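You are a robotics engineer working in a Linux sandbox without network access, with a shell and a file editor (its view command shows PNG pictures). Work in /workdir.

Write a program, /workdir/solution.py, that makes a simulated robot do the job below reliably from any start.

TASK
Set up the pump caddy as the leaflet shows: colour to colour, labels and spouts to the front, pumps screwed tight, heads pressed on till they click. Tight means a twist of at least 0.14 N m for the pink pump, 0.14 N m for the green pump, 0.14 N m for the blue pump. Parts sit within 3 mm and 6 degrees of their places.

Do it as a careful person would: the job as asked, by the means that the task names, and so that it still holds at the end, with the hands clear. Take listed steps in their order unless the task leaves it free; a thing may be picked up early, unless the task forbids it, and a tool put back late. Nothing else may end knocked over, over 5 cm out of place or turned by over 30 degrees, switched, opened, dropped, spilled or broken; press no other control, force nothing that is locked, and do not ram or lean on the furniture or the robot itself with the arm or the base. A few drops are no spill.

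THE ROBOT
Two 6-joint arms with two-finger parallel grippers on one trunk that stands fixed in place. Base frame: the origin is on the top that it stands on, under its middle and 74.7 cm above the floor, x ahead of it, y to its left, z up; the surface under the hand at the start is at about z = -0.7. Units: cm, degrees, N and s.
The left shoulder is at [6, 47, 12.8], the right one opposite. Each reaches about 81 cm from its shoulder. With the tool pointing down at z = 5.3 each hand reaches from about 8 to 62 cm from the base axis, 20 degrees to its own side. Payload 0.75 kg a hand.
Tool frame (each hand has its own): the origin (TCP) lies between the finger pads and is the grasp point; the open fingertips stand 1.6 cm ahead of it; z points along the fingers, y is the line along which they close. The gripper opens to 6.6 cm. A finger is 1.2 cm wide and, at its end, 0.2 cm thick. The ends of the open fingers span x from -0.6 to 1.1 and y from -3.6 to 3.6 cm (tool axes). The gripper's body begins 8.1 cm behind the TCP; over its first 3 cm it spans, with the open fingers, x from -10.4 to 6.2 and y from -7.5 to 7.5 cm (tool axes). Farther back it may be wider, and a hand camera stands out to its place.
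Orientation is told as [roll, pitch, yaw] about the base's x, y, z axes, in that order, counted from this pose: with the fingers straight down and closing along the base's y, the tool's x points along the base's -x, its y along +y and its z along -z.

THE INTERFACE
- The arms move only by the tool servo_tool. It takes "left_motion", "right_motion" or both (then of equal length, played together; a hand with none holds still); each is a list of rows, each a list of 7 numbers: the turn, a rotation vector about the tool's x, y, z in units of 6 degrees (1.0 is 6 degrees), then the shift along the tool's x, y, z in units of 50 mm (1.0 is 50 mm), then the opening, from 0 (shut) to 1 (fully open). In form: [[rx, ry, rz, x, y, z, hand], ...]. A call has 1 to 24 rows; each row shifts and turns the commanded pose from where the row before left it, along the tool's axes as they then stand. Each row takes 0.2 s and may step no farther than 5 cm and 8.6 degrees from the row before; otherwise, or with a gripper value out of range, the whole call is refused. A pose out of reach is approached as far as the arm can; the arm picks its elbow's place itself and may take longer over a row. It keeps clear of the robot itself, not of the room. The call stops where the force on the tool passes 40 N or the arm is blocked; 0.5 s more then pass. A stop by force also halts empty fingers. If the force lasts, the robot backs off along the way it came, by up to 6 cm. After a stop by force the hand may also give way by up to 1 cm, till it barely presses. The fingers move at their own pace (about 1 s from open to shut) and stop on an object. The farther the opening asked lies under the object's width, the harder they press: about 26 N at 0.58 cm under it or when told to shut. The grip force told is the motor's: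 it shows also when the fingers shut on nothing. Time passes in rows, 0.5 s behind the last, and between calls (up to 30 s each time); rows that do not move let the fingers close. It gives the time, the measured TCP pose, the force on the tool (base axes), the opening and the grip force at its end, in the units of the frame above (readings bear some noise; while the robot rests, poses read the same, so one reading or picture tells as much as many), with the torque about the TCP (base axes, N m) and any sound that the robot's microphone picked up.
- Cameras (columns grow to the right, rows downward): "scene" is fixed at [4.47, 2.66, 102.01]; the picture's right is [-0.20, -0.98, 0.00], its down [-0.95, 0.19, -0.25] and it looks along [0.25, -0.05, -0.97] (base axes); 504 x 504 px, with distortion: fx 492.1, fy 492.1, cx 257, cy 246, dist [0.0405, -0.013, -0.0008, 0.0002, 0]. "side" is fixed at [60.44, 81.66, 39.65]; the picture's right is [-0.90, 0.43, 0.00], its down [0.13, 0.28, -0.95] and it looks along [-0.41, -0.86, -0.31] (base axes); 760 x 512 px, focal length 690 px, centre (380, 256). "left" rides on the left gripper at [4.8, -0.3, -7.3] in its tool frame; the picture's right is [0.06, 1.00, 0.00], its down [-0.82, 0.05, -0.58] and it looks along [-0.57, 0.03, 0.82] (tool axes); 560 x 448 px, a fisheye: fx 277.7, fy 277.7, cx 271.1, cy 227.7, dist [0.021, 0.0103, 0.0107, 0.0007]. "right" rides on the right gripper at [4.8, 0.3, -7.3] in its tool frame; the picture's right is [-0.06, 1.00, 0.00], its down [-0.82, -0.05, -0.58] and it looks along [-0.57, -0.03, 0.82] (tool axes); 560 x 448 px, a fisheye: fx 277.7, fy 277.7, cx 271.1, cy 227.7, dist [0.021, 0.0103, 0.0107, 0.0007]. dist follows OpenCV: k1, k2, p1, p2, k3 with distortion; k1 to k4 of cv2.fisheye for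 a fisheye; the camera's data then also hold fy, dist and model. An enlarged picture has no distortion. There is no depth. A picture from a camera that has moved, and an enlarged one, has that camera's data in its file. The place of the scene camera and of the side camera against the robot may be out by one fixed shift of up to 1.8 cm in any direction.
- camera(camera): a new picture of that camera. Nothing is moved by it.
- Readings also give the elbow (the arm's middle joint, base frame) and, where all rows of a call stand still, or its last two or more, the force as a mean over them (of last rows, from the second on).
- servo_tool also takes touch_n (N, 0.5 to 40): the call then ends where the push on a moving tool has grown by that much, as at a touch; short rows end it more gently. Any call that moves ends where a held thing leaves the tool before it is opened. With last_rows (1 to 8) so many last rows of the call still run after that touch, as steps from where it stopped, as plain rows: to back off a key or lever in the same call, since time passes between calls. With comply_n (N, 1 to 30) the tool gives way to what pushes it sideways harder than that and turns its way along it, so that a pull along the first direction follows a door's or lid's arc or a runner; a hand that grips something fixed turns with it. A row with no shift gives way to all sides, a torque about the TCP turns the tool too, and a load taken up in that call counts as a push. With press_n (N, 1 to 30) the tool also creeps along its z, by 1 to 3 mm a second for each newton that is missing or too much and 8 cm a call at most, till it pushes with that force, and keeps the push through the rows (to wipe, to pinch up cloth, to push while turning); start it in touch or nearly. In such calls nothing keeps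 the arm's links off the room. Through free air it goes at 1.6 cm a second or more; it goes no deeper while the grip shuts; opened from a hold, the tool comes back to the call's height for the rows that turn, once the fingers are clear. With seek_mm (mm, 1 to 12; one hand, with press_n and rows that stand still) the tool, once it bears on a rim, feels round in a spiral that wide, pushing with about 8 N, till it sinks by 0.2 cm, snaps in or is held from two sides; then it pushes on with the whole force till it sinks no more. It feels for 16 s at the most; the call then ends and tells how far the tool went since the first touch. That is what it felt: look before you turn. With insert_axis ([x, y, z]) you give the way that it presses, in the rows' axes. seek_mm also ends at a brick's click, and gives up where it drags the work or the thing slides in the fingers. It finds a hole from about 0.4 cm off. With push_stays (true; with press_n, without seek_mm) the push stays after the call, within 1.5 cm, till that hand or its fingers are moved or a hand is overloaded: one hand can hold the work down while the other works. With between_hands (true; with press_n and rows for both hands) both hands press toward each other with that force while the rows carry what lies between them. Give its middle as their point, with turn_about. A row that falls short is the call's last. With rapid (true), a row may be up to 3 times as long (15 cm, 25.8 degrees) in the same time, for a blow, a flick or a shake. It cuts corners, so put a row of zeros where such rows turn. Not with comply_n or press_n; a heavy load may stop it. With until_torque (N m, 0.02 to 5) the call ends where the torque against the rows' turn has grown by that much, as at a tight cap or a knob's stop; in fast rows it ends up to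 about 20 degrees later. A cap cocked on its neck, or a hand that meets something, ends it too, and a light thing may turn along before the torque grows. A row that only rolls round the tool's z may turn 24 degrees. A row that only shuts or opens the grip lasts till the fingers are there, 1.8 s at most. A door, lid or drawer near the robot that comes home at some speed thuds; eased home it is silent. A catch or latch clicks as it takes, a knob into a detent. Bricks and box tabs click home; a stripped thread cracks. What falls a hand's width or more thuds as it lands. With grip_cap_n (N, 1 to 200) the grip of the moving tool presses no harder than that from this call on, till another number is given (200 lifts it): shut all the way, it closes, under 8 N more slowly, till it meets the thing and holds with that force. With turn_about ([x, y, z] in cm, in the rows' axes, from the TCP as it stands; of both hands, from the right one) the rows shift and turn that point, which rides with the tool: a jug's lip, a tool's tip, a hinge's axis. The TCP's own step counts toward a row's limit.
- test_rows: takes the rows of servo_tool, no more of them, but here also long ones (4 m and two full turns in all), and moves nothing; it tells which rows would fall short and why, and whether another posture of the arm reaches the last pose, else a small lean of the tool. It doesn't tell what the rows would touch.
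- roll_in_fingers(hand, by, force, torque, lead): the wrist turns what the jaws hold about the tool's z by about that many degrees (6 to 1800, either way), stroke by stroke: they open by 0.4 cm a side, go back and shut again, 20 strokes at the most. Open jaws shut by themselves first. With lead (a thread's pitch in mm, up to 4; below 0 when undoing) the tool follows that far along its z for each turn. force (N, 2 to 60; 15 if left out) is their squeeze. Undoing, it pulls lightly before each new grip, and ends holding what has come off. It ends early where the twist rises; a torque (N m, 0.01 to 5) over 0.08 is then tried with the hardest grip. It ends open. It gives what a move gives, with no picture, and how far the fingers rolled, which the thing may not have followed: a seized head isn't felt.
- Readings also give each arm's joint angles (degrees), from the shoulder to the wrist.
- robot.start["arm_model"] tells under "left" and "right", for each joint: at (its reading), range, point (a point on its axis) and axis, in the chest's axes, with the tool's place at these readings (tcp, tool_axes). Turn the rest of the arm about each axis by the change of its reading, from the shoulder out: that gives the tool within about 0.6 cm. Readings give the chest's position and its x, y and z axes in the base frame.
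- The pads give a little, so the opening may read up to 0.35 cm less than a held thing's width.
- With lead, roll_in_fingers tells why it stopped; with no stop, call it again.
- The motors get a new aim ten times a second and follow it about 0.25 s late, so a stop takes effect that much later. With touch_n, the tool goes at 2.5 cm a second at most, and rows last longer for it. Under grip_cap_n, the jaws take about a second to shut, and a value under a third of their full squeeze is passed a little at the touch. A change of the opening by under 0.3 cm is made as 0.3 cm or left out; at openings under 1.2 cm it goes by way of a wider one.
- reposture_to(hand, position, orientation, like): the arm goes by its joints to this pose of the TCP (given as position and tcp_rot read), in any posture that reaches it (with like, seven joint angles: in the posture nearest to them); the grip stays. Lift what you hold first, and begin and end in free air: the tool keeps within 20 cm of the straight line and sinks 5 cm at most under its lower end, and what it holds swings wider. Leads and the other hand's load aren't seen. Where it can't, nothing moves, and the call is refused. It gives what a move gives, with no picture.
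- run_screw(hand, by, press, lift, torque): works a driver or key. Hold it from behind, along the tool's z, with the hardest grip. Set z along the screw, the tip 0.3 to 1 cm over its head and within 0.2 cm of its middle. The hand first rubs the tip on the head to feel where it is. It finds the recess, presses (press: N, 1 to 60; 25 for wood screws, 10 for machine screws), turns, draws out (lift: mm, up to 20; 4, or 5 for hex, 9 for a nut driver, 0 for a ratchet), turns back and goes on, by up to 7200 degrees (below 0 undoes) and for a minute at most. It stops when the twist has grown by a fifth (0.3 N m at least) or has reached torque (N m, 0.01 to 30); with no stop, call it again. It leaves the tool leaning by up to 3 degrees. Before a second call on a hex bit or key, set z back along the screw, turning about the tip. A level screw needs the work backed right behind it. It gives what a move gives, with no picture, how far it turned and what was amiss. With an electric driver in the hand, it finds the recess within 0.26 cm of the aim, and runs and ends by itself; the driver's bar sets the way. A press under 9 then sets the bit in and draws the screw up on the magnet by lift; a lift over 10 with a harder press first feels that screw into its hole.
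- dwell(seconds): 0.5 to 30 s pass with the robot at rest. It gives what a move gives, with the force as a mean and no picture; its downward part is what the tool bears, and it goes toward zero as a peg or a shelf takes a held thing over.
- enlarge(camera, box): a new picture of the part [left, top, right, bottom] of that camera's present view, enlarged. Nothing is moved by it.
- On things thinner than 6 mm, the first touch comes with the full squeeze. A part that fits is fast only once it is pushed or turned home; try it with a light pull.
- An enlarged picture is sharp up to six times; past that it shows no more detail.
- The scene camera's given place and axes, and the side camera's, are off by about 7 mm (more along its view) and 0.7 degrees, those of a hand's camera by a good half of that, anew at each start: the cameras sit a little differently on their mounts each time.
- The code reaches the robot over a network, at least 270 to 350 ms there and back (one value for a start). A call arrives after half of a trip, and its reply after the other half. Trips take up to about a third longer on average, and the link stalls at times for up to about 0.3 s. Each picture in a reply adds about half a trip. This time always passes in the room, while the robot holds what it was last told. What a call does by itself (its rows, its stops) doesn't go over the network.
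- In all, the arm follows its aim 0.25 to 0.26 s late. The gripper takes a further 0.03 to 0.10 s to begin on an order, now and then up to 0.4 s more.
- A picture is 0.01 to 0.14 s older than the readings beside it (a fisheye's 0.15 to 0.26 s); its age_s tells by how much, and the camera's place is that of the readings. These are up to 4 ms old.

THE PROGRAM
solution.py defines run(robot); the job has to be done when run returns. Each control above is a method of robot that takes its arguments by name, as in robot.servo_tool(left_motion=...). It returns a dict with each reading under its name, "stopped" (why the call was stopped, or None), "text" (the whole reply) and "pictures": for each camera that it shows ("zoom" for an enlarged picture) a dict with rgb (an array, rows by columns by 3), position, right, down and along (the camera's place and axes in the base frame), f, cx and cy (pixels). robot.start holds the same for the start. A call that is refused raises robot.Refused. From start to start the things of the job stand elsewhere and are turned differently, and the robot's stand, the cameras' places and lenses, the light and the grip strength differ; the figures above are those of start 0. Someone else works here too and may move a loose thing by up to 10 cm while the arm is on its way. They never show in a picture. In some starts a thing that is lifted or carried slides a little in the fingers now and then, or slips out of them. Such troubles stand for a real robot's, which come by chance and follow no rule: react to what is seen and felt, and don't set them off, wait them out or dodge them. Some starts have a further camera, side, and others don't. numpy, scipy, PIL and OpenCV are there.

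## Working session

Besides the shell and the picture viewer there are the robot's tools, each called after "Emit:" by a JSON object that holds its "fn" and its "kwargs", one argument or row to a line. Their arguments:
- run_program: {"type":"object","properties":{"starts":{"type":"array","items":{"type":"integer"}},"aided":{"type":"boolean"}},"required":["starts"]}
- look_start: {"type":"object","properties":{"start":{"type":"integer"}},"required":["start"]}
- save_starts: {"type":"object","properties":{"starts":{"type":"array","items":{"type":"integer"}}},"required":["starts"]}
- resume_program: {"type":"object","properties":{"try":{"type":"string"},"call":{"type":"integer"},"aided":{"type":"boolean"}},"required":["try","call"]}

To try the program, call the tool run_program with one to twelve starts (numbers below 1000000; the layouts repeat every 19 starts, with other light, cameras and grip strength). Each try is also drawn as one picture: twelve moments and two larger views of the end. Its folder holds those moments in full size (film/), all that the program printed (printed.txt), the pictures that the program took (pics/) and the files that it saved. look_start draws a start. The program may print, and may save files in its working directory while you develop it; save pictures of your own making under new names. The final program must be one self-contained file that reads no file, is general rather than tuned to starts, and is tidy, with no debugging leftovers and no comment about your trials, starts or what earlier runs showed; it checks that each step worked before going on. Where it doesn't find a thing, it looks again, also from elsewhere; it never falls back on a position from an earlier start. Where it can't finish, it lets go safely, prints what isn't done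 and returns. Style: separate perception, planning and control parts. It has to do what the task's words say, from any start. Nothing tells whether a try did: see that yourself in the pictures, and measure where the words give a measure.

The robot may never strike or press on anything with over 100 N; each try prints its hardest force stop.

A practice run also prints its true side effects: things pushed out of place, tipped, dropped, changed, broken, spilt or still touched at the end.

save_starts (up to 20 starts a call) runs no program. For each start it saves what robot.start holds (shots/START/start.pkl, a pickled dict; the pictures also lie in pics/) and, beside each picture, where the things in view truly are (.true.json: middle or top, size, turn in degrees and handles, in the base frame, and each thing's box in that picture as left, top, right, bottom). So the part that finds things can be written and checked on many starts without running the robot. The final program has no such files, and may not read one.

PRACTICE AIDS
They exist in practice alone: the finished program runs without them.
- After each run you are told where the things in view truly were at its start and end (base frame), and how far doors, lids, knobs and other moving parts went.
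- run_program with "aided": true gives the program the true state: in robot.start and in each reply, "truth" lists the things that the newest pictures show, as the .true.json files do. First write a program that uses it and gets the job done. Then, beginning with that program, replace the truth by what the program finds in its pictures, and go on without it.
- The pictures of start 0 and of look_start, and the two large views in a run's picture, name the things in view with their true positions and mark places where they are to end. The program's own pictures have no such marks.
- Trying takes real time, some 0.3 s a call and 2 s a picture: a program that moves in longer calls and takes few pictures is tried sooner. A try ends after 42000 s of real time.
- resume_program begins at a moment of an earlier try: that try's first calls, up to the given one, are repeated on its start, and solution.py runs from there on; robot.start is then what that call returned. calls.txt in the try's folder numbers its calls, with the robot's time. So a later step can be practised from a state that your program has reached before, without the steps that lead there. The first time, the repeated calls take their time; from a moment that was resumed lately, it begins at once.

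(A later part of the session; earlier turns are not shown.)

```bash
cd /workdir && cat src/30_vision.py src/32_search.py src/35_calib.py
```

```text
# ======================================================================================
# Perception: pictures
# ======================================================================================

HUE_RANGES = {"pink": (318, 366), "green": (88, 160), "blue": (198, 240)}


def ramp(value, low, high):
    return np.clip((value - low) / (high - low), 0, 1)


class Picture:
    """A white-balanced picture with its lens. `pose` is the camera's: x right, y down, z along the view."""

    def __init__(self, data, white=None):
        self.f = np.array([data["f"], data.get("fy", data["f"])])
        self.centre = np.array([data["cx"], data["cy"]])
        self.fisheye = data.get("model") == "fisheye"
        self.dist = np.asarray(data.get("dist", np.zeros(5)), float)
        axes = Rotation.from_matrix(np.c_[data["right"], data["down"], data["along"]]).as_matrix()
        self.told = pose(axes, data["position"])
        self.pose = self.told
        self.white = self.white_of(data["rgb"]) if white is None else white
        self.rgb = (data["rgb"] / self.white).astype(np.float32)
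        self.size = np.array(self.rgb.shape[1::-1])
        self.hsv = cv2.cvtColor(cv2.GaussianBlur(self.rgb, (0, 0), 0.6), cv2.COLOR_RGB2HSV)
        self._masks = {}

    @staticmethod
    def white_of(rgb):
        pixels = cv2.blur(rgb, (3, 3)).reshape(-1, 3).astype(float)
        darkest = pixels.min(1)
        return np.maximum(np.median(pixels[darkest >= np.percentile(darkest, 96)], axis=0), 1.0)

    def mask(self, colour):
        """How well each pixel fits the colour, from 0 to 1."""
        if colour not in self._masks:
            hue, saturation, value = cv2.split(self.hsv)
            low, high = HUE_RANGES[colour]
            off = abs((hue - (low + high) / 2 + 180) % 360 - 180) - (high - low) / 2
            self._masks[colour] = (ramp(off, 6, -2) * ramp(saturation, 0.14, 0.26)
                                   * ramp(saturation * value, 0.03, 0.06)).astype(np.float32)
        return self._masks[colour]

    def greyness(self, board_saturation):
        """How much greyer than the work board each pixel is, from 0 to 1."""
        share = cv2.GaussianBlur(self.hsv[..., 1], (0, 0), 0.8) / board_saturation
        return ramp(share, 0.85, 0.55).astype(np.float32)

    def lens(self, local):
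        """Pixels of points given in the camera's frame."""
        x, y, z = local[..., 0], local[..., 1], local[..., 2]
        if self.fisheye:
            r = np.maximum(np.hypot(x, y), 1e-9)
            angle = np.arctan2(r, z)
            scale = angle * np.polyval(np.r_[self.dist[3::-1], 1], np.minimum(angle, 1.4) ** 2) / r
            return np.stack([x * scale, y * scale], -1) * self.f + self.centre
        x, y = x / np.maximum(z, 1e-3), y / np.maximum(z, 1e-3)
        k1, k2, p1, p2, k3 = self.dist
        r2 = np.minimum(x * x + y * y, 1.5)
        scale = 1 + r2 * (k1 + r2 * (k2 + r2 * k3))
        return np.stack([x * scale + 2 * p1 * x * y + p2 * (r2 + 2 * x * x),
                         y * scale + 2 * p2 * x * y + p1 * (r2 + 2 * y * y)], -1) * self.f + self.centre

    def project(self, points):
        return self.lens(apply(inverse(self.pose), points))

    def rays(self, pixels):
        pixels = np.asarray(pixels, float)
        flat = (pixels - self.centre) / self.f
        for _ in range(8):
            r = np.maximum(np.linalg.norm(flat, axis=-1, keepdims=True), 1e-9)
            local = np.concatenate([flat / r * np.sin(r), np.cos(r)] if self.fisheye else [flat, np.ones_like(r)], -1)
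            flat = flat + 0.8 * (pixels - self.lens(local)) / self.f
        return unit(local) @ self.pose[:3, :3].T

    def on_level(self, pixels, z):
        """The points at height z that show at these pixels."""
        rays, eye = self.rays(pixels), self.pose[:3, 3]
        return eye + rays * ((z - eye[2]) / np.minimum(rays[..., 2:], -1e-3))

    def shows(self, pixels, margin=3.0):
        inside = np.all((pixels > margin) & (pixels < self.size - 1 - margin), axis=-1)
        if self.fisheye:
            inside &= np.linalg.norm((pixels - self.centre) / self.f, axis=-1) < 1.06
        return inside

    @staticmethod
    def sample(layer, pixels):
        pixels = np.atleast_2d(pixels).astype(np.float32)
        grid = pixels if pixels.ndim == 3 else pixels[:, None]
        values = cv2.remap(layer, grid, None, cv2.INTER_LINEAR, borderMode=cv2.BORDER_REPLICATE)
        return values if pixels.ndim == 3 else values[:, 0]


# ======================================================================================
# Perception: fitting models to the edges in a picture
# ======================================================================================

def hidden(eye, points, things, own=None, skip=None, colour=None):
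    """Which points the things hide from the eye. Solids of `colour` also blot out what lies before them."""
    result, rays = np.zeros(len(points), bool), points - eye
    lengths = np.linalg.norm(rays, axis=1)
    for thing in things:
        local_eye, local_rays = apply(inverse(thing.pose), eye), rays @ thing.pose[:3, :3]
        for solid in thing.shape.solids:
            if solid is skip and thing is own:
                continue
            to_middle = solid.middle - local_eye
            near = np.linalg.norm(np.cross(local_rays, to_middle), axis=1) < (solid.radius + 0.3) * lengths
            near &= ~result
            if near.any():
                enter, leave = solid.crossing(local_eye, local_rays[near], -0.03 if thing is own else 0.12)
                end = np.inf if colour in COLOURS and solid.edge == colour else 1 - 0.3 / lengths[near]
                result[near] = (enter < leave) & (leave > 0) & (enter < end)
    return result


def expected_edges(picture, thing, things, spacing):
    """Points on the thing's visible edges, about `spacing` pixels apart.

    Gives the points in the thing's frame, the edges' outward normals in the picture, their looks and weights.
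    """
    eye = picture.pose[:3, 3]
    local_eye = apply(inverse(thing.pose), eye)
    lines = [(s.outline(local_eye), s, s) for s in thing.shape.solids if s.edge]
    lines += [(m.points, m, None) for m in thing.shape.marks if unit(local_eye - m.middle) @ m.normal > 0.15]
    found = []
    for line, source, solid in lines:
        line = np.vstack([line, line[:1]])
        corners = picture.project(apply(thing.pose, line))
        run = np.r_[0, np.cumsum(np.minimum(np.linalg.norm(np.diff(corners, axis=0), axis=1), 600) + 1e-6)]
        stops = np.linspace(0, run[-1], int(np.clip(run[-1] / spacing, 12, 160)), endpoint=False) + spacing / 3
        points, before, after = (np.stack([np.interp((stops + d) % run[-1], run, line[:, k]) for k in range(3)], -1)
                                 for d in (0, -1.0, 1.0))
        world = apply(thing.pose, points)
        pixels = picture.project(world)
        along = unit(picture.project(apply(thing.pose, after)) - picture.project(apply(thing.pose, before)))
        normals = along[:, ::-1] * [1, -1]
        inward = picture.project(apply(thing.pose, points + 0.02 * (source.middle - points))) - pixels
        normals *= -source.way * np.sign((normals * inward).sum(1))[:, None]
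        keep = picture.shows(pixels, 5)
        if keep.any():
            keep[keep] = ~hidden(eye, world[keep], things, thing, solid, source.edge if solid else None)
        if keep.any():
            found.append((points[keep], normals[keep], source.edge, source.weight))
    return found


def find_edges(picture, pixels, normals, look, reach):
    """Searches across each expected edge. Gives how far off the edge lies (pixels) and how sure that is."""
    steps = np.arange(-math.ceil(reach) - 3.5, math.ceil(reach) + 3.51, 0.5)
    grid = pixels[:, None] + steps[None, :, None] * normals[:, None]
    side = normals[:, None, ::-1] * [1, -1]
    rgb = sum(picture.sample(picture.rgb, grid + k * side) for k in (-1, 0, 1)) / 3

    def at(profile, offset):
        return profile[:, 6 + offset:profile.shape[1] - 6 + offset]

    def flanks(profile):
        return sum(at(profile, -k) for k in (3, 4, 5, 6)) / 4, sum(at(profile, k) for k in (3, 4, 5, 6)) / 4

    slope = np.linalg.norm(at(rgb, 2) + at(rgb, 1) - at(rgb, -1) - at(rgb, -2), axis=-1) / 2
    inner, outer = flanks(rgb.mean(-1))
    plain = ramp(slope / (inner + outer + 0.1), 0.03, 0.12)
    if picture.fisheye:
        plain *= ramp(outer, 0.15, 0.25)
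    if look in COLOURS:
        fits = ramp(np.subtract(*flanks(picture.sample(picture.mask(look), grid))), 0.3, 0.8) * ramp(slope, 0.01, 0.05)
    elif look == "grey":
        coolness = (rgb[..., 2] - rgb[..., 0]) / (rgb[..., 2] + rgb[..., 0] + 0.1)
        fits = ramp(np.subtract(*flanks(coolness)), 0.015, 0.05) * ramp(slope, 0.005, 0.03)
    elif look == "any":
        fits = plain
    else:
        fits = ramp((inner - outer) / (inner + outer + 0.1) * (1 if look == "light" else -1), 0.015, 0.08)
        if picture.fisheye and look == "light":
            fits *= ramp(inner, 0.2, 0.3)
    if reach < 3 and look != "dark":
        fits = np.maximum(fits, 0.5 * plain)  # gloss and shade can spoil an edge's look
    peak = (slope[:, 1:-1] >= slope[:, :-2]) & (slope[:, 1:-1] > slope[:, 2:])
    places = steps[7:-7]
    merit = peak * (fits * np.sqrt(slope))[:, 1:-1] * np.exp(-0.7 * (places / reach) ** 2)
    rows, best = np.arange(len(pixels)), merit.argmax(1)
    left, middle, right = (slope[rows, best + k] for k in range(3))
    offsets = places[best] + 0.25 * (left - right) / np.minimum(left - 2 * middle + right, -1e-9)
    sure = np.where(merit[rows, best] > 0, fits[rows, best + 1], 0.0)
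    return np.where(sure > 0, offsets, 0.0), sure


class Fit:
    """Adjusts the camera's pose and the poses of the uncertain things until their edges lie on the picture's.

    `camera_spread` is the covariance of the camera's pose, None if that is fixed; `riders` move with the
    camera and only hide things.
    Afterwards `poses`, `spreads`, `support` (the share of a thing's visible edges that were met) and
    `count` (how many were) hold the outcome by the things' names, the camera's under "camera".
    """

    EDGE_NOISE = 1.0  # pixels; generous, since neighbouring samples err alike
    LEAST_REACH = 2.2

    def __init__(self, picture, things, camera_spread=None, riders=(), spacing=5.0):
        self.picture, self.spacing = picture, spacing
        self.riders = [t.at(seen=False) for t in riders]
        self.things = [t.at(t.pose, t.spread, t.seen) for t in things] + self.riders
        self.free = [("camera", picture, camera_spread)] if camera_spread is not None else []
        self.free += [(t.name, t, t.spread) for t in self.things if t.spread is not None]
        self.priors = [owner.pose for _, owner, _ in self.free]
        self.slots = {name: slice(6 * k, 6 * k + 6) for k, (name, _, _) in enumerate(self.free)}
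        self.weight = self.prior_weight = np.linalg.inv(block_diag(*[covariance for _, _, covariance in self.free]))
        self.match(self.LEAST_REACH)
        widest = np.clip(2.5 * self.blur(), 4.0, 60.0)
        for reach in np.geomspace(widest, self.LEAST_REACH, 2 + int(math.log(widest / self.LEAST_REACH, 1.7))):
            self.match(reach)
            for share in (0.6, 0.35, 0.25):
                self.adjust(max(share * reach, 0.6))
        self.report()

    def match(self, reach):
        self.matches = []
        for thing in self.things:
            edges = expected_edges(self.picture, thing, self.things, self.spacing) if thing.seen else []
            for points, normals, look, weight in edges:
                pixels = self.picture.project(apply(thing.pose, points))
                offsets, sure = find_edges(self.picture, pixels, normals, look, reach)
                self.matches.append((thing, points, normals, (pixels * normals).sum(1) + offsets, sure, weight))

    def misses(self, thing, points, normals, targets):
        return targets - (self.picture.project(apply(thing.pose, points)) * normals).sum(1)

    def rates(self, thing, points, normals):
        """How far each edge point moves across its edge for each unknown."""
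        world = apply(thing.pose, points)
        across = (self.picture.project(world[None] + np.vstack([np.zeros(3), 1e-3 * np.eye(3)])[:, None]) * normals).sum(-1)
        gradient = (across[1:] - across[0]).T / 1e-3
        J = np.zeros((len(points), len(self.weight)))
        if "camera" in self.slots:
            J[:, self.slots["camera"]] = -np.c_[gradient, np.cross(world - self.picture.pose[:3, 3], gradient)]
        if thing.name in self.slots:
            J[:, self.slots[thing.name]] = np.c_[gradient, np.cross(world - thing.pose[:3, 3], gradient)]
        return J

    def blur(self):
        """How many pixels the edges may lie from where they are expected."""
        if not self.matches:
            return 0.0
        J = np.vstack([self.rates(*match[:3]) for match in self.matches])
        return math.sqrt((J @ np.linalg.inv(self.prior_weight) * J).sum(1).mean())

    def adjust(self, tolerance):
        weight = self.prior_weight.copy()
        pull = weight @ np.concatenate([twist_between(owner.pose, prior)
                                        for (_, owner, _), prior in zip(self.free, self.priors)])
        for thing, points, normals, targets, sure, trust in self.matches:
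            J, miss = self.rates(thing, points, normals), self.misses(thing, points, normals, targets)
            w = sure * trust / (1 + (miss / tolerance) ** 2) ** 2 / max(self.EDGE_NOISE, tolerance) ** 2
            weight += J.T @ (J * w[:, None])
            pull += J.T @ (miss * w)
        step, camera = np.linalg.solve(weight, pull), self.picture.pose
        for name, owner, _ in self.free:
            owner.pose = nudged(owner.pose, step[self.slots[name]])
        for rider in self.riders:
            rider.pose = self.picture.pose @ inverse(camera) @ rider.pose
        self.weight = weight

    def report(self):
        covariance = np.linalg.inv(self.weight)
        self.spreads = {name: covariance[s, s] for name, s in self.slots.items()}
        self.poses = {t.name: t.pose for t in self.things}
        self.poses["camera"] = self.picture.pose
        met, expected = (dict.fromkeys(self.poses, 0.0) for _ in range(2))
        for thing, points, normals, targets, sure, trust in self.matches:
            good = (abs(self.misses(thing, points, normals, targets)) < 1.3) & (sure > 0.25)
            for name in (thing.name, "camera"):
                met[name] += trust * good.sum()
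                expected[name] += trust * len(good)
        self.count = met
        self.support = {name: met[name] / max(expected[name], 1.0) for name in met}


# ======================================================================================
# Perception: searching a picture for the caddy and the parts
# ======================================================================================

def blobs(layer):
    """The pixels of each connected patch of a layer."""
    count, labels, boxes, _ = cv2.connectedComponentsWithStats((layer > 0.4).astype(np.uint8))
    return [np.argwhere(labels[y:y + h, x:x + w] == k)[:, ::-1] + [x, y]
            for k, (x, y, w, h, area) in enumerate(boxes) if k and area >= 6]


def caddy_guesses(picture, robot_at):
    """Poses that the caddy may have, facing the robot, each with its colours' order: three colour strips in a row."""
    strips = []
    for colour in COLOURS:
        strips.append([])
        for pixels in blobs(picture.mask(colour)):
            points = picture.on_level(pixels[::1 + len(pixels) // 400], CADDY_SIZE[2])
            sizes, ways = np.linalg.eigh(np.cov(points[:, :2].T))
            width, length = np.sqrt(12 * np.maximum(sizes, 0))
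            if 2.0 < length < 7.0 and width < 0.5 * length:
                strips[-1].append((points.mean(0), ways[:, 1], colour))
    guesses = []
    for trio in itertools.product(*strips):
        middle = np.mean([point for point, _, _ in trio], axis=0)
        right = unit(np.cross(middle - robot_at, Z))
        trio = sorted(trio, key=lambda strip: strip[0] @ right)
        span = trio[2][0] - trio[0][0]
        fault = (abs(np.linalg.norm(span) / (2 * POCKET_PITCH) - 1) / 0.2 + np.linalg.norm(trio[1][0] - middle) / 0.8
                 + max(1 - abs(way @ unit(span[:2])) for _, way, _ in trio) / 0.1)
        if fault < 2:
            place = level_pose(*middle[:2], 0, heading(span)) @ level_pose(0, -STRIP_Y, 0)
            guesses.append((fault, place, [colour for _, _, colour in trio]))
    return [guess[1:] for guess in sorted(guesses, key=lambda guess: guess[0])]


def paint(picture, place, solids, corner, size, scale):
    """The solids' silhouette, in a window of the picture that begins at `corner` and is scaled."""
    canvas = np.zeros((size[1], size[0]), np.uint8)
    for solid in solids:
        pixels = (picture.project(apply(place, solid.vertices)) + 0.5) * scale - 0.5 - corner
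        hull = cv2.convexHull(np.round(np.clip(pixels, -9000, 9000) * 16).astype(np.int32))
        cv2.fillConvexPoly(canvas, hull, 255, cv2.LINE_8, 4)
    return canvas.astype(np.float32) / 255


class Search:
    """Compares a part's silhouette with the pixels of its colour. A perfect match scores 1."""

    PIXELS_PER_CM, RIM = 6.0, 0.7

    def __init__(self, picture, part, others, distance, board_saturation):
        self.picture, self.part = picture, part
        self.scale = min(self.PIXELS_PER_CM * distance / picture.f[0], 2.0)
        self.rim = max(2, round(self.RIM * self.scale * picture.f[0] / distance))
        own = picture.mask(part.colour) if part.colour else picture.greyness(board_saturation)
        own = self.filled(cv2.resize(own, None, fx=self.scale, fy=self.scale, interpolation=cv2.INTER_AREA))
        size = own.shape[::-1]
        taken, covered = np.zeros_like(own), np.zeros_like(own)
        for other in others:
            alike = not part.colour or getattr(other, "colour", None) == part.colour
            silhouette = paint(picture, other.pose, other.shape.solids, 0, size, self.scale)
            layer = taken if alike else covered
            if alike or isinstance(other, Part):
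                np.maximum(layer, cv2.dilate(silhouette, np.ones((3, 3))), out=layer)
        self.own = own * (1 - taken)
        self.inside = np.maximum(self.own, 0.55 * np.maximum(covered, taken * own))

    @staticmethod
    def filled(layer):
        outlines = cv2.findContours((layer > 0.4).astype(np.uint8), cv2.RETR_CCOMP, cv2.CHAIN_APPROX_SIMPLE)
        for outline, links in zip(outlines[0], outlines[1][0] if outlines[0] else []):
            if links[3] >= 0 and cv2.contourArea(outline) < 60 * Search.PIXELS_PER_CM ** 2:
                cv2.drawContours(layer, [outline], 0, 1.0, cv2.FILLED)
        return layer

    @staticmethod
    def window(layer, corner, size):
        shift = np.array([[1, 0, -corner[0]], [0, 1, -corner[1]]], np.float32)
        return cv2.warpAffine(layer, shift, (int(size[0]), int(size[1])), flags=cv2.INTER_NEAREST)

    def match(self, place, play):
        """The best score within `play` scaled pixels of this pose, and the pose shifted to there."""
        picture, body = self.picture, self.part.body
        pixels = picture.project(apply(place, np.vstack([s.vertices for s in body]))) * self.scale
        corner = np.floor(pixels.min(0)).astype(int) - self.rim - 1
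        size = np.ceil(pixels.max(0)).astype(int) + self.rim + 2 - corner
        if size.max() > 600:
            return 0.0, place
        shape = paint(picture, place, body, corner, size, self.scale)
        rim = cv2.dilate(shape, cv2.getStructuringElement(cv2.MORPH_ELLIPSE, (2 * self.rim + 1,) * 2)) - shape
        inside, around = (cv2.matchTemplate(self.window(layer, corner - play, size + 2 * play), template, cv2.TM_CCORR)
                          for layer, template in ((self.inside, shape), (self.own, rim)))
        _, score, _, best = cv2.minMaxLoc((inside - 0.8 * around) / max(shape.sum(), 1.0))
        middle = apply(place, self.part.middle)
        moved = picture.on_level(picture.project(middle) + (np.array(best) - play) / self.scale, middle[2])
        return score, shifted(place, moved - middle)

    def candidates(self):
        """Resting poses that explain a patch of the part's colour, the best for each patch, best first."""
        part, found = self.part, []
        for pixels in blobs(self.own):
            if len(pixels) < (1.0 if part.colour else 3.0) * (self.rim / self.RIM) ** 2:
                continue
            centre = (pixels.mean(0) + 0.5) / self.scale - 0.5
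            play = np.minimum(np.ptp(pixels, axis=0) // 2 + 2, 60)
            tried = []
            for up in part.ups:
                height = apply(part.resting(up, 0, 0, 0, 0), part.middle)[2]
                x, y, _ = self.picture.on_level(centre, height)
                ground = ground_level(x, y)
                x, y, _ = self.picture.on_level(centre, height + ground)
                if not in_work_area(x, y - 6):
                    continue
                period = part.period if abs(up[2]) == 1 else part.FULL_TURN
                for yaw in np.arange(0, max(period, 0.1), 15 * DEG):
                    tried.append((*self.match(part.resting(up, yaw, x, y, ground), play), up))
            for up in part.ups:
                fitting = [(score, place) for score, place, way in tried if way is up and score > 0.3
                           and in_work_area(*apply(place, part.middle)[:2])]
                if fitting:
                    found.append(self.polish(max(fitting, key=lambda match: match[0])[1]))
        return sorted(found, key=lambda match: -match[0])

    def polish(self, place):
        for step in (6 * DEG, 2.5 * DEG):
            middle = pose(position=apply(place, self.part.middle))
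            score, place = max((self.match(middle @ pose(rot(Z * turn)) @ inverse(middle) @ place, 3)
                                for turn in (0, -step, step)), key=lambda match: match[0])
        return score, place


# ======================================================================================
# Perception: where a hand truly is
# ======================================================================================

class Calibration:
    """Maps an arm's joint readings to its tool's true pose, learnt from what its camera sees.

    The unknowns are the joints' offsets, their sag under the arm's weight, the place of the robot's
    base in the world and the place of the camera on the hand.
    """

    OFFSETS, SAG, BASE, MOUNT = slice(0, 6), slice(6, 12), slice(12, 18), slice(18, 24)
    LEFT_OVER = spread(0.05, 0.15)  # what this model does not explain, at the tool
    PRIOR = np.r_[[1.5, 1.5, 1.5, 3, 3, 3], [0.01, 0.4, 0.5, 0.8, 0.8, 0.01],
                  [2.5, 2.5, 1.0], np.array([0.1, 0.1, 1.5]) * DEG, [0.3] * 3, [0.35 * DEG] * 3]

    def __init__(self, kinematics, base, mount):
        self.kinematics, self.first_base, self.first_mount = kinematics, base, mount
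        self.values, self.covariance = np.zeros(24), np.diag(self.PRIOR ** 2)
        self.base, self.mount = base, mount
        self.sightings, self.mount_sightings = [], []

    def levers(self, q):
        """How far the hand's weight hangs out from each joint's axis, in half metres."""
        T, points, axes = self.kinematics.chain(q)
        return np.cross(axes, apply(T, [0, 0, -12]) - points)[:, 2] / -50

    def errors(self, q):
        return self.values[self.OFFSETS] + self.values[self.SAG] * self.levers(q)

    def tool(self, q):
        return self.base @ self.kinematics.forward(q + self.errors(q))

    def solve(self, target):
        """Joint readings that put the tool at the target; None if it is too far."""
        target = inverse(self.base) @ target
        true = self.kinematics.solve(target)
        if true is None:
            return None
        T, J = self.kinematics.jacobian(true)
        true = true + np.linalg.solve(J.T @ J + 1e-7 * np.eye(6), J.T @ twist_between(T, target))
        return true - self.errors(true - self.values[self.OFFSETS])

    def camera(self, q):
        """The camera's pose, its twist for each unknown, and the covariance of what is left over."""
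        T, joints = self.kinematics.jacobian(q + self.errors(q))
        tool = self.base @ T
        camera = tool @ self.mount
        from_tool, from_base = (carrying(origin[:3, 3], camera[:3, 3]) for origin in (tool, self.base))
        joints = from_tool @ np.kron(np.eye(2), self.base[:3, :3]) @ joints
        J = np.hstack([joints, joints * self.levers(q), from_base, np.kron(np.eye(2), tool[:3, :3])])
        return camera, J, from_tool @ self.LEFT_OVER @ from_tool.T

    def camera_spread(self, q):
        _, J, left_over = self.camera(q)
        return J @ self.covariance @ J.T + 2 * left_over

    def add_sighting(self, q, camera, covariance):
        self.sightings = self.sightings[-59:] + [(q, camera, covariance)]
        self.refit()

    def add_mount_sighting(self, mount, covariance):
        self.mount_sightings.append((mount, covariance))
        self.refit()

    def refit(self):
        for _ in range(3):
            weight = np.diag(self.PRIOR ** -2.0)
            pull = -weight @ self.values
            terms = [(np.eye(24)[self.MOUNT], twist_between(self.mount, mount), covariance)
                     for mount, covariance in self.mount_sightings]
            for q, seen, covariance in self.sightings:
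                camera, J, left_over = self.camera(q)
                terms.append((J, twist_between(camera, seen), covariance + left_over))
            for J, miss, covariance in terms:
                surprise = miss @ np.linalg.solve(covariance + J @ self.covariance @ J.T, miss)
                w = np.linalg.inv(covariance) / max(1.0, surprise / 20)
                weight, pull = weight + J.T @ w @ J, pull + J.T @ w @ miss
            self.values = self.values + np.linalg.solve(weight, pull)
            self.base = nudged(self.first_base, self.values[self.BASE])
            self.mount = nudged(self.first_mount, self.values[self.MOUNT])
        self.covariance = np.linalg.inv(weight)
```

```bash
cd /workdir && cat src/40_sight.py src/50_planning.py
```

```text
# ======================================================================================
# Perception: the scene camera
# ======================================================================================

def resting_spread(part, place, shift, turn_deg):
    """The covariance of a part's pose as it rests on something."""
    tilt = 0.3 if tilt_of(place) < 25 * DEG else 2.0
    return carried(spread([shift, shift, 0.15], [tilt, tilt, turn_deg]), apply(place, part.middle), place[:3, 3])


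def side_colours(picture, bottle, things):
    """For each side of a bottle, from the front round to the right: +1 a label, -1 plain, 0 not seen."""
    eye, verdicts = picture.pose[:3, 3], np.zeros(4)
    patch = np.array([[x, -BOTTLE_WIDTH / 2, LABEL_HEIGHT + z]
                      for x in np.linspace(-1.2, 1.2, 5) for z in np.linspace(-1.4, 1.4, 6)])
    for k in range(4):
        side = bottle.pose @ pose(rot(Z * k * math.pi / 2))
        points = apply(side, patch)
        pixels = picture.project(points)
        shown = picture.shows(pixels) & (unit(eye - points) @ -side[:3, 1] > 0.3)
        if shown.any():
            shown[shown] = ~hidden(eye, points[shown], things)
        if shown.sum() >= 8 and np.sqrt(np.linalg.eigvalsh(np.cov(pixels[shown].T))[0]) > 1.5:
            coloured = picture.sample(picture.mask(bottle.colour), pixels[shown]).mean()
            log(bottle.name, "side", k, "coloured %.2f facing %.2f" % (coloured, unit(eye - points[0]) @ -side[:3, 1]))
            verdicts[k] = 1 if coloured < 0.35 else -1 if coloured > 0.8 else 0
    return verdicts


class SceneCamera:
    """Finds the caddy and the parts from above."""

    def __init__(self, robot):
        self.robot = robot
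        self.world, self.picture = None, None
        self.placing = np.eye(4)  # from the camera's told pose to its true pose in the world
        self.board_saturation = None

    def shoot(self):
        self.picture = Picture(self.robot.camera(camera="scene")["pictures"]["scene"])
        self.picture.pose = self.placing @ self.picture.told
        return self.picture

    def enlarge(self, points, border):
        """An enlarged picture of these points, with the same white as the whole one."""
        whole = self.picture
        pixels = whole.project(points)
        half = np.ptp(pixels, axis=0).max() / 2 + border * whole.f[0] / whole.pose[2, 3]
        half = np.clip(half, whole.size.min() / 12, whole.size.min() / 2 - 1)
        middle = np.clip((pixels.min(0) + pixels.max(0)) / 2, half, whole.size - 1 - half)
        box = [int(round(value)) for value in (*(middle - half), *(middle + half))]
        data = self.robot.enlarge(camera="scene", box=box)["pictures"]["zoom"]
        same = whole.rgb[box[1]:box[3], box[0]:box[2]].mean((0, 1))
        picture = Picture(data, data["rgb"].mean((0, 1)) / same)
        picture.pose = self.placing @ picture.told
        return picture

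    def find_caddy(self):
        """Sets up the world about the caddy. Gives None if no caddy shows."""
        self.placing = np.eye(4)
        whole = self.shoot()
        for closer in (False, True):
            self.placing, whole.pose = np.eye(4), whole.told
            view = self.enlarge(box_corners((15, 45), (-25, 25), (0,)), 3) if closer else whole
            for place, order in caddy_guesses(view, np.zeros(3))[:3]:
                caddy = Thing("caddy", caddy_shape(order), np.eye(4))
                self.placing = inverse(place)
                whole.pose = self.placing @ whole.told
                near = self.enlarge(caddy.shape.vertices, 3)
                doubt = (carried(spread([0.3, 0.3, 2.0], [0.7, 0.7, 2.0]), np.zeros(3), near.pose[:3, 3]))
                fit = Fit(near, [caddy], doubt)
                log("caddy", fit.support["caddy"])
                if fit.support["caddy"] > 0.55:
                    self.placing = near.pose @ inverse(near.told)
                    whole.pose = self.placing @ whole.told
                    round_it = whole.project(oblong(0, 0, 0, *CADDY_SIZE[:2] + 5, 3))
                    self.board_saturation = float(np.median(whole.sample(whole.hsv[..., 1], round_it)))
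                    self.world = World(order, self.placing)
                    return self.world
        return None

    def search(self, picture, part):
        others = [t for t in self.world.things(part) if t is not self.world.rack]
        return Search(picture, part, others, picture.pose[2, 3], self.board_saturation)

    def still_there(self, part):
        if part.pose is None:
            return False
        score, place = self.search(self.picture, part).match(part.pose, 4)
        return score > 0.62 and np.linalg.norm(place[:3, 3] - part.pose[:3, 3]) < 0.7

    def find(self, part, near):
        """Searches the last picture for a loose part, likelier close to the point `near`, and checks it enlarged."""
        def merit(match):
            return match[0] - 0.003 * np.linalg.norm(match[1][:2, 3] - near[:2])

        if isinstance(part, Bottle):
            part.forget_label()
        best, looked_at = None, []
        for _, guess in sorted(self.search(self.picture, part).candidates(), key=merit, reverse=True)[:5]:
            middle = apply(guess, part.middle)
            if any(np.linalg.norm(middle - point) < 4 for point in looked_at):
                continue
            looked_at.append(middle)
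            picture = self.enlarge(apply(guess, part.shape.vertices), 3)
            for score, place in self.search(picture, part).candidates()[:3]:
                others = [t.at(seen=False) for t in self.world.things(part)]
                fit = Fit(picture, [part.at(place, resting_spread(part, place, 0.2, 4))] + others)
                worth = merit((0.5 * (score + fit.support[part.name]), place))
                log(part.name, "cand %.2f sup %.2f" % (score, fit.support[part.name]), fit.poses[part.name][:3, 3])
                if score > 0.55 and (not best or worth > best[0]):
                    best = worth, fit.poses[part.name], picture
            if best and best[0] > 0.68:
                break
        if not best or best[0] < 0.45:
            part.pose = None
            return False
        part.pose = best[1]
        if isinstance(part, Bottle):
            part.note_sides(side_colours(best[2], part, self.world.things(part)))
        return True

    def survey(self, *doubted):
        """Brings the poses of the loose parts up to date."""
        self.shoot()
        world = self.world
        loose = [p for p in (*world.bottles, *world.heads, *world.pumps, world.trough) if not p.seated]
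        moved = [(p, np.zeros(3) if p.pose is None else p.pose[:3, 3]) for p in loose
                 if p in doubted or not self.still_there(p)]
        for part, _ in moved:
            part.pose = None
        for part, near in moved:
            self.find(part, near)
        if world.rack is None:
            world.add_rack()


# ======================================================================================
# Perception: the hand cameras
# ======================================================================================

class HandCamera:
    """Measures, from close by, where its hand truly is and how the parts lie."""

    HELD_FAST, SLIPPED = spread([0.15, 0.1, 0.15], [0.6, 0.8, 1.0]), spread([0.6, 0.15, 0.6], [2, 10, 6])

    def __init__(self, robot, arm, world):
        self.robot, self.arm, self.world = robot, arm, world
        self.white, self.picture = None, None
        self.doubt = None  # the covariance of the last picture's pose

    def shoot(self):
        arm = self.arm
        data = self.robot.camera(camera=arm.side)["pictures"][arm.side]
        self.picture = Picture(data, self.white)
        arm.q = arm.kinematics.refine(arm.q, self.picture.told @ inverse(arm.told_mount))
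        self.picture.pose = arm.tool @ arm.calibration.mount
        self.doubt = arm.calibration.camera_spread(arm.q)
        return self.picture

    def look(self):
        """Takes a picture and brings the poses of the hand and of its load up to date."""
        self.shoot()
        if self.arm.held:
            self.measure_load()
        return self.fix_hand()

    def riders(self):
        arm = self.arm
        fingers = Thing("fingers", fingers_shape(round(arm.width, 1)), arm.tool, seen=False)
        return [fingers] + ([arm.held.at(arm.load, seen=False)] if arm.held else [])

    def scenery(self, *without):
        return [t.at(seen=False) for t in self.world.things(self.arm.held, *without)]

    def fix_hand(self, seed=np.eye(4)):
        """Corrects the hand's pose by the caddy in the last picture. Tells whether enough of the caddy showed."""
        arm, picture, caddy = self.arm, self.picture, self.world.caddy
        before, picture.pose = picture.pose, seed @ picture.pose
        riders = [t.at(seed @ t.pose) for t in self.riders()]
        fit = Fit(picture, [caddy.at()] + self.scenery(caddy), self.doubt, riders)
        log("fix", arm.side, "sup %.2f n %d" % (fit.support["caddy"], fit.count["caddy"]), fmt(twist_between(before, picture.pose)))
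        keep_picture(picture, fit)
        if fit.support["caddy"] < 0.65 or fit.count["caddy"] < 40:
            picture.pose = before
            return False
        arm.calibration.add_sighting(arm.q, picture.pose, np.linalg.inv(fit.weight - 0.99 * fit.prior_weight))
        arm.correction = picture.pose @ inverse(arm.calibration.camera(arm.q)[0])
        self.doubt = fit.spreads["camera"]
        return True

    def first_fix(self):
        """Like fix_hand, for a hand that may be centimetres from where it is thought to be."""
        guesses = caddy_guesses(self.picture, self.world.base[:3, 3])
        seeds = [inverse(place) for place, _ in guesses if np.linalg.norm(place[:3, 3]) < 12]
        return any(self.fix_hand(seed) for seed in seeds[:2] + [np.eye(4)])

    def fix_mount(self):
        """Finds the camera's place on the hand from the open fingers in the last picture."""
        arm, picture = self.arm, self.picture
        picture.pose = arm.calibration.mount
        fit = Fit(picture, [Thing("fingers", fingers_shape(round(arm.width, 2)), np.eye(4))], spread(0.3, 0.35))
        log("mount", "sup %.2f" % fit.support["fingers"], fmt(twist_between(arm.told_mount, picture.pose)))
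        if fit.support["fingers"] > 0.55:
            arm.calibration.add_mount_sighting(picture.pose, fit.spreads["camera"] + spread(0.03, 0.05))
        picture.pose = arm.tool @ arm.calibration.mount

    def measure(self, part, tries):
        """Fits a part from each (pose, covariance); a later try has to be clearly better. Gives pose and support."""
        others = [t for t in self.scenery(part) + self.riders() if t.name != part.name]
        best = None
        for place, doubt in tries:
            fit = Fit(self.picture, [part.at(place, doubt)] + others, spacing=4.0)
            support = fit.support[part.name] if fit.count[part.name] > 12 else 0.0
            log("measure", part.name, "sup %.2f n %d" % (support, fit.count[part.name]), fmt(twist_between(tries[0][0], fit.poses[part.name])), "at", fit.poses[part.name][:3, 3])
            if not best or support > best[1] + 0.08:
                best, kept = (fit.poses[part.name], support), fit
            if best[1] > 0.85:
                break
        keep_picture(self.picture, kept)
        return best

    def locate(self, part, place, shift=0.3, turn_deg=3.0):
        """The pose of a part that rests near `place`; None if it does not show there."""
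        seen_from = carried(self.doubt, self.picture.pose[:3, 3], place[:3, 3])
        found, support = self.measure(part, [(place, resting_spread(part, place, k * shift, k * turn_deg) + seen_from)
                                             for k in (1, 3)])
        return found if support > 0.55 else None

    def measure_load(self):
        arm = self.arm
        tool, load = arm.tool, arm.load
        found, support = self.measure(arm.held, [(load, carried(doubt, tool[:3, 3], load[:3, 3], tool[:3, :3]))
                                                 for doubt in (self.HELD_FAST, self.SLIPPED)])
        if support > 0.45:
            arm.hold = inverse(tool) @ found
        return support > 0.45

    def read_label(self, bottle):
        bottle.note_sides(side_colours(self.picture, bottle, self.scenery(bottle) + self.riders()))


# ======================================================================================
# Planning
# ======================================================================================

FINGER_SKIN = np.vstack([Solid(FINGER_WEDGE).skin(0.5), Solid(FINGER_KNUCKLE).skin(1.2)])
BODY_SKIN = np.vstack([solid.skin(1.8) for solid in HAND_BODY.solids])
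FOREARM_RADIUS = 4.0
SAFE_LEVEL = BOTTLE_HEIGHT + 2.5


def finger_points(opening):
    one = FINGER_SKIN + [0, opening / 2, 0]
    return np.vstack([one, one * [1, -1, 1]])


class Space:
    """Tells how near points come to a set of things."""

    def __init__(self, things):
        placed = [(solid, thing.pose) for thing in things for solid in thing.shape.solids]
        self.middles = np.array([apply(T, solid.middle) for solid, T in placed])
        self.radii = np.array([solid.radius for solid, _ in placed])
        self.normals = [solid.normals @ T[:3, :3].T for solid, T in placed]
        self.offsets = [solid.offsets + normals @ T[:3, 3] for (solid, T), normals in zip(placed, self.normals)]

    def clearance(self, points, limit=4.0):
        bounds = cdist(self.middles, points) - self.radii[:, None]
        for k in np.flatnonzero(bounds.min(1) < limit):
            near = points[bounds[k] < limit]
            if len(near):
                limit = min(limit, (near @ self.normals[k].T - self.offsets[k]).max(1).min())
        return limit


def strain(q):
    """How awkward a posture is for precise work; infinite where the arm should not go."""
    if q is None or not (abs(q[0]) < 120 and -95 < q[1] < 66 and 27 < q[2] < 165 and abs(q[3]) < 150
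                         and 14 < q[4] < 123 and abs(q[5]) < 168):
        return math.inf
    return (max(0, 55 - q[2]) / 25) ** 2 + (max(0, 40 - q[4]) / 25) ** 2 + (q[3] / 110) ** 2 + 0.4 * (q[5] / 165) ** 4


def arm_clearance(arm, space, q, opening, load=None):
    """How near the hand, its load (points in the tool's frame) and the forearm come to things."""
    tool = arm.tool_at(q)
    points = [finger_points(opening), BODY_SKIN] + ([load] if load is not None else [])
    joints = apply(arm.calibration.base, arm.kinematics.chain(q)[1][[2, 4]])
    return min(space.clearance(apply(tool, np.vstack(points))),
               space.clearance(np.linspace(*joints, 9), 4.0 + FOREARM_RADIUS) - FOREARM_RADIUS)


def stride(arm, start, end):
    """About how far the hand's outer parts move between two postures."""
    poses = [arm.kinematics.forward(q) for q in np.linspace(start, end, 5)]
    twists = np.array([twist_between(a, b) for a, b in zip(poses, poses[1:])])
    return np.linalg.norm(twists[:, :3], axis=1).sum(), np.linalg.norm(twists[:, 3:], axis=1).sum()


def raised(arm, q, level):
    """The posture with the tool no lower than the level, drawn towards the shoulder if need be."""
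    tool = arm.tool_at(q)
    if tool[2, 3] > level - 0.5:
        return q
    inward = unit((arm.shoulder - tool[:3, 3]) * [1, 1, 0])
    for pull in range(0, 21, 2):
        higher = arm.solve(shifted(tool, Z * (level - tool[2, 3]) + inward * pull))
        if strain(higher) < math.inf:
            return higher
    return None


def plan_route(arm, world, goal, margin=2.0):
    """Postures between which the joints can move evenly to the goal without touching anything."""
    space = Space(world.obstacles(arm.held))
    load = apply(arm.hold, arm.held.shape.skin) if arm.held else None

    @functools.lru_cache(maxsize=None)
    def clearance(q):
        return arm_clearance(arm, space, np.array(q), arm.width, load)

    ends = [(arm.tool_at(q)[:3, 3], min(margin, clearance(tuple(q)) - 0.15)) for q in (arm.q, goal)]

    def free(start, end):
        shift, turn = stride(arm, start, end)
        for q in np.linspace(start, end, 2 + int((shift + 12 * turn) / 1.5)):
            here = arm.tool_at(q)[:3, 3]
            needed = min([margin] + [gap for point, gap in ends if np.linalg.norm(here - point) < 12])
            if clearance(tuple(q)) < needed:
                return False
        return True

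    levels = np.arange(min(point[2] for point, _ in ends), 46, 3.0)
    if np.linalg.norm((ends[0][0] - ends[1][0])[:2]) > 9:  # go over the tallest loose part, wherever it may have been put
        points = finger_points(arm.width) if load is None else load
        high = SAFE_LEVEL - min((points @ arm.tool_at(q)[2, :3]).min() for q in (arm.q, goal))
        levels = np.r_[np.arange(high, 46, 3.0), levels[levels < high][::-1]]
    for level in levels:
        route = [arm.q, raised(arm, arm.q, level), raised(arm, goal, level), goal]
        if all(q is not None for q in route) and all(free(a, b) for a, b in zip(route, route[1:])):
            return [q for last, q in zip(route, route[1:]) if q is not last]
    raise Trouble(f"the {arm.side} arm has no free way")


Leg = collections.namedtuple("Leg", "arm grip start end cost final")  # an arm takes a part at `start` to `end`


def opening_for(part, grip):
    return min(grip.width + part.spare, FULL_OPENING)


def backed(tool, distance):
    return tool @ pose(position=-Z * distance)


class GripPlanner:
    """Chooses the arm and the grip for moving a part, by way of free spots if no one grip will do."""

    RELAY_COST, SPOTS = 2.5, 10

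    def __init__(self, arms, world, part):
        self.world, self.part = world, part
        self.space = Space(world.obstacles(part))
        self.holds = list(itertools.product(arms, filter(self.fits, part.grips)))
        self.known_costs = {}

    def fits(self, grip):
        """Whether the open hand slides over the part to this grip without meeting it."""
        own = Space([self.part.at(np.eye(4))])
        points = np.vstack([finger_points(opening_for(self.part, grip)), BODY_SKIN])
        return all(own.clearance(apply(backed(grip.tool, back), points)) > 0.2 for back in (0, 1.5, 3))

    def cost_at(self, arm, grip, place):
        """What it costs to take or leave the part at this pose; infinite if that cannot be done."""
        tool = place @ grip.tool
        if tool[2, 2] > -0.2:
            return math.inf
        key = (arm.side, *np.round(tool[:3].ravel() + 1e-6, 2))
        if key not in self.known_costs:
            self.known_costs[key] = self.tool_cost(arm, tool, opening_for(self.part, grip), self.part.lift(place))
        return self.known_costs[key]

    def tool_cost(self, arm, tool, opening, lift):
        postures = []
        for T in (tool, backed(tool, self.part.approach), shifted(tool, Z * lift)):
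            postures.append(arm.solve(T))
            if strain(postures[-1]) == math.inf or abs(postures[-1] - postures[0]).max() > 45:
                return math.inf
        tips = self.space.clearance(apply(tool, finger_points(opening)), 1.0)
        body = min(self.space.clearance(apply(tool, BODY_SKIN), 2.0),
                   arm_clearance(arm, self.space, postures[1], opening) + 0.4)
        if tips < 0.1 or body < 0.35:
            return math.inf
        return 0.5 * (strain(postures[0]) + max(map(strain, postures))) + max(0, 0.5 - tips) + max(0, 2 - body)

    def options(self, place):
        """For each hold its least cost at this pose, and how the part is thought turned for that."""
        ways = [place @ pose(rot(Z * turn)) for turn in self.part.turns]
        costs = np.array([[self.cost_at(arm, grip, way) for way in ways] for arm, grip in self.holds])
        return costs.min(1), [ways[k] for k in costs.argmin(1)]

    def spots(self, up):
        """Resting poses on the roomiest parts of the work top, each with what it costs."""
        part, space = self.part, Space(self.world.obstacles(self.part)[:-3] + self.world.obstacles()[-2:])
        found = []
        for x, y in itertools.product(np.arange(-26, 20, 5), (-16.0, -5.0, 1.0, 7.0, 12.0, 16.0)):
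            places = []
            for yaw in np.arange(0, part.FULL_TURN, 30 * DEG) if ground_level(x, y) <= 0 else ():
                place = part.resting(up, yaw, x, y, ground_level(x, y))
                points = apply(place, part.shape.skin)
                room = min(space.clearance(points), np.linalg.norm(points[:, :2] - self.world.base[:2, 3], axis=1).min() - 9)
                if room > 2.0 and abs(points[:, 1] - BOARD_FRONT).min() > 1.0:
                    places.append((0.3 * (4 - room) + 0.02 * np.linalg.norm(place[:2, 3] - part.seat[:2, 3]), place))
            if places:
                found.append(places)
        return sum(sorted(found, key=lambda places: min(cost for cost, _ in places))[:self.SPOTS], [])

    def plan(self, setbacks):
        """The next leg of the part's way to its seat. `setbacks` adds to the cost of holds that have failed."""
        part = self.part
        grip_costs = np.array([grip.cost for _, grip in self.holds])
        takes, starts = self.options(part.pose)
        takes = takes + [setbacks.get(hold, 0) for hold in self.holds]
        leaves, ends = self.options(part.seat)
        leaves = leaves + grip_costs
        goals = [(leaves if part.ready_to_seat else leaves + math.inf, ends)]
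        for up in part.rests():
            if (takes + goals[0][0]).min() < takes.min() + leaves.min() + self.RELAY_COST:
                break
            known = np.min([leaves] + [costs for costs, _ in goals], axis=0)
            spots = [(extra, *self.options(place)) for extra, place in self.spots(up)]
            for _ in range(2):
                onward = [self.RELAY_COST + extra + (costs + known).min() for extra, costs, _ in spots]
                arrivals = [costs + 0.3 * grip_costs + more for (_, costs, _), more in zip(spots, onward)]
                known = np.min([known] + arrivals, axis=0)
            goals += [(costs, ways) for costs, (_, _, ways) in zip(arrivals, spots)]
            if min((takes + costs).min() for costs, _ in goals) < 12:
                break
        totals = np.array([takes + costs for costs, _ in goals])
        goal, hold = np.unravel_index(totals.argmin(), totals.shape)
        if totals[goal, hold] == math.inf:
            raise Trouble(f"no arm can bring the {part.name} to its place")
        return Leg(*self.holds[hold], starts[hold], goals[goal][1][hold], totals[goal, hold], goal == 0)


def aimed_view(arm, target, azimuth, slope, distance):
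    """The tool's pose from which the hand camera looks at a point from that bearing and slope (0: from above)."""
    outward = np.array([math.cos(azimuth), math.sin(azimuth), 0])
    eye = target + distance * (outward * math.sin(slope) + Z * math.cos(slope))
    lean = slope - 25 * DEG
    along = -Z * math.cos(lean) - outward * math.sin(lean)
    closing = np.cross(outward, Z)
    R = np.c_[np.cross(closing, along), closing, along]
    return pose(R, eye - R @ arm.calibration.mount[:3, 3])


def plan_views(arm, world, target, slopes, distance, margin):
    """Postures from which the hand camera sees a point, as (strain, posture, the camera's place), easiest first."""
    space, views = Space(world.obstacles()), []
    for azimuth, slope in itertools.product(np.arange(0, 360, 20) * DEG, slopes):
        tool = aimed_view(arm, target, azimuth, slope * DEG, distance)
        q = arm.solve(tool)
        if strain(q) < math.inf and arm_clearance(arm, space, q, FULL_OPENING) > margin:
            views.append((strain(q), q, apply(tool, arm.calibration.mount[:3, 3])))
    return sorted(views, key=lambda view: view[0])
```

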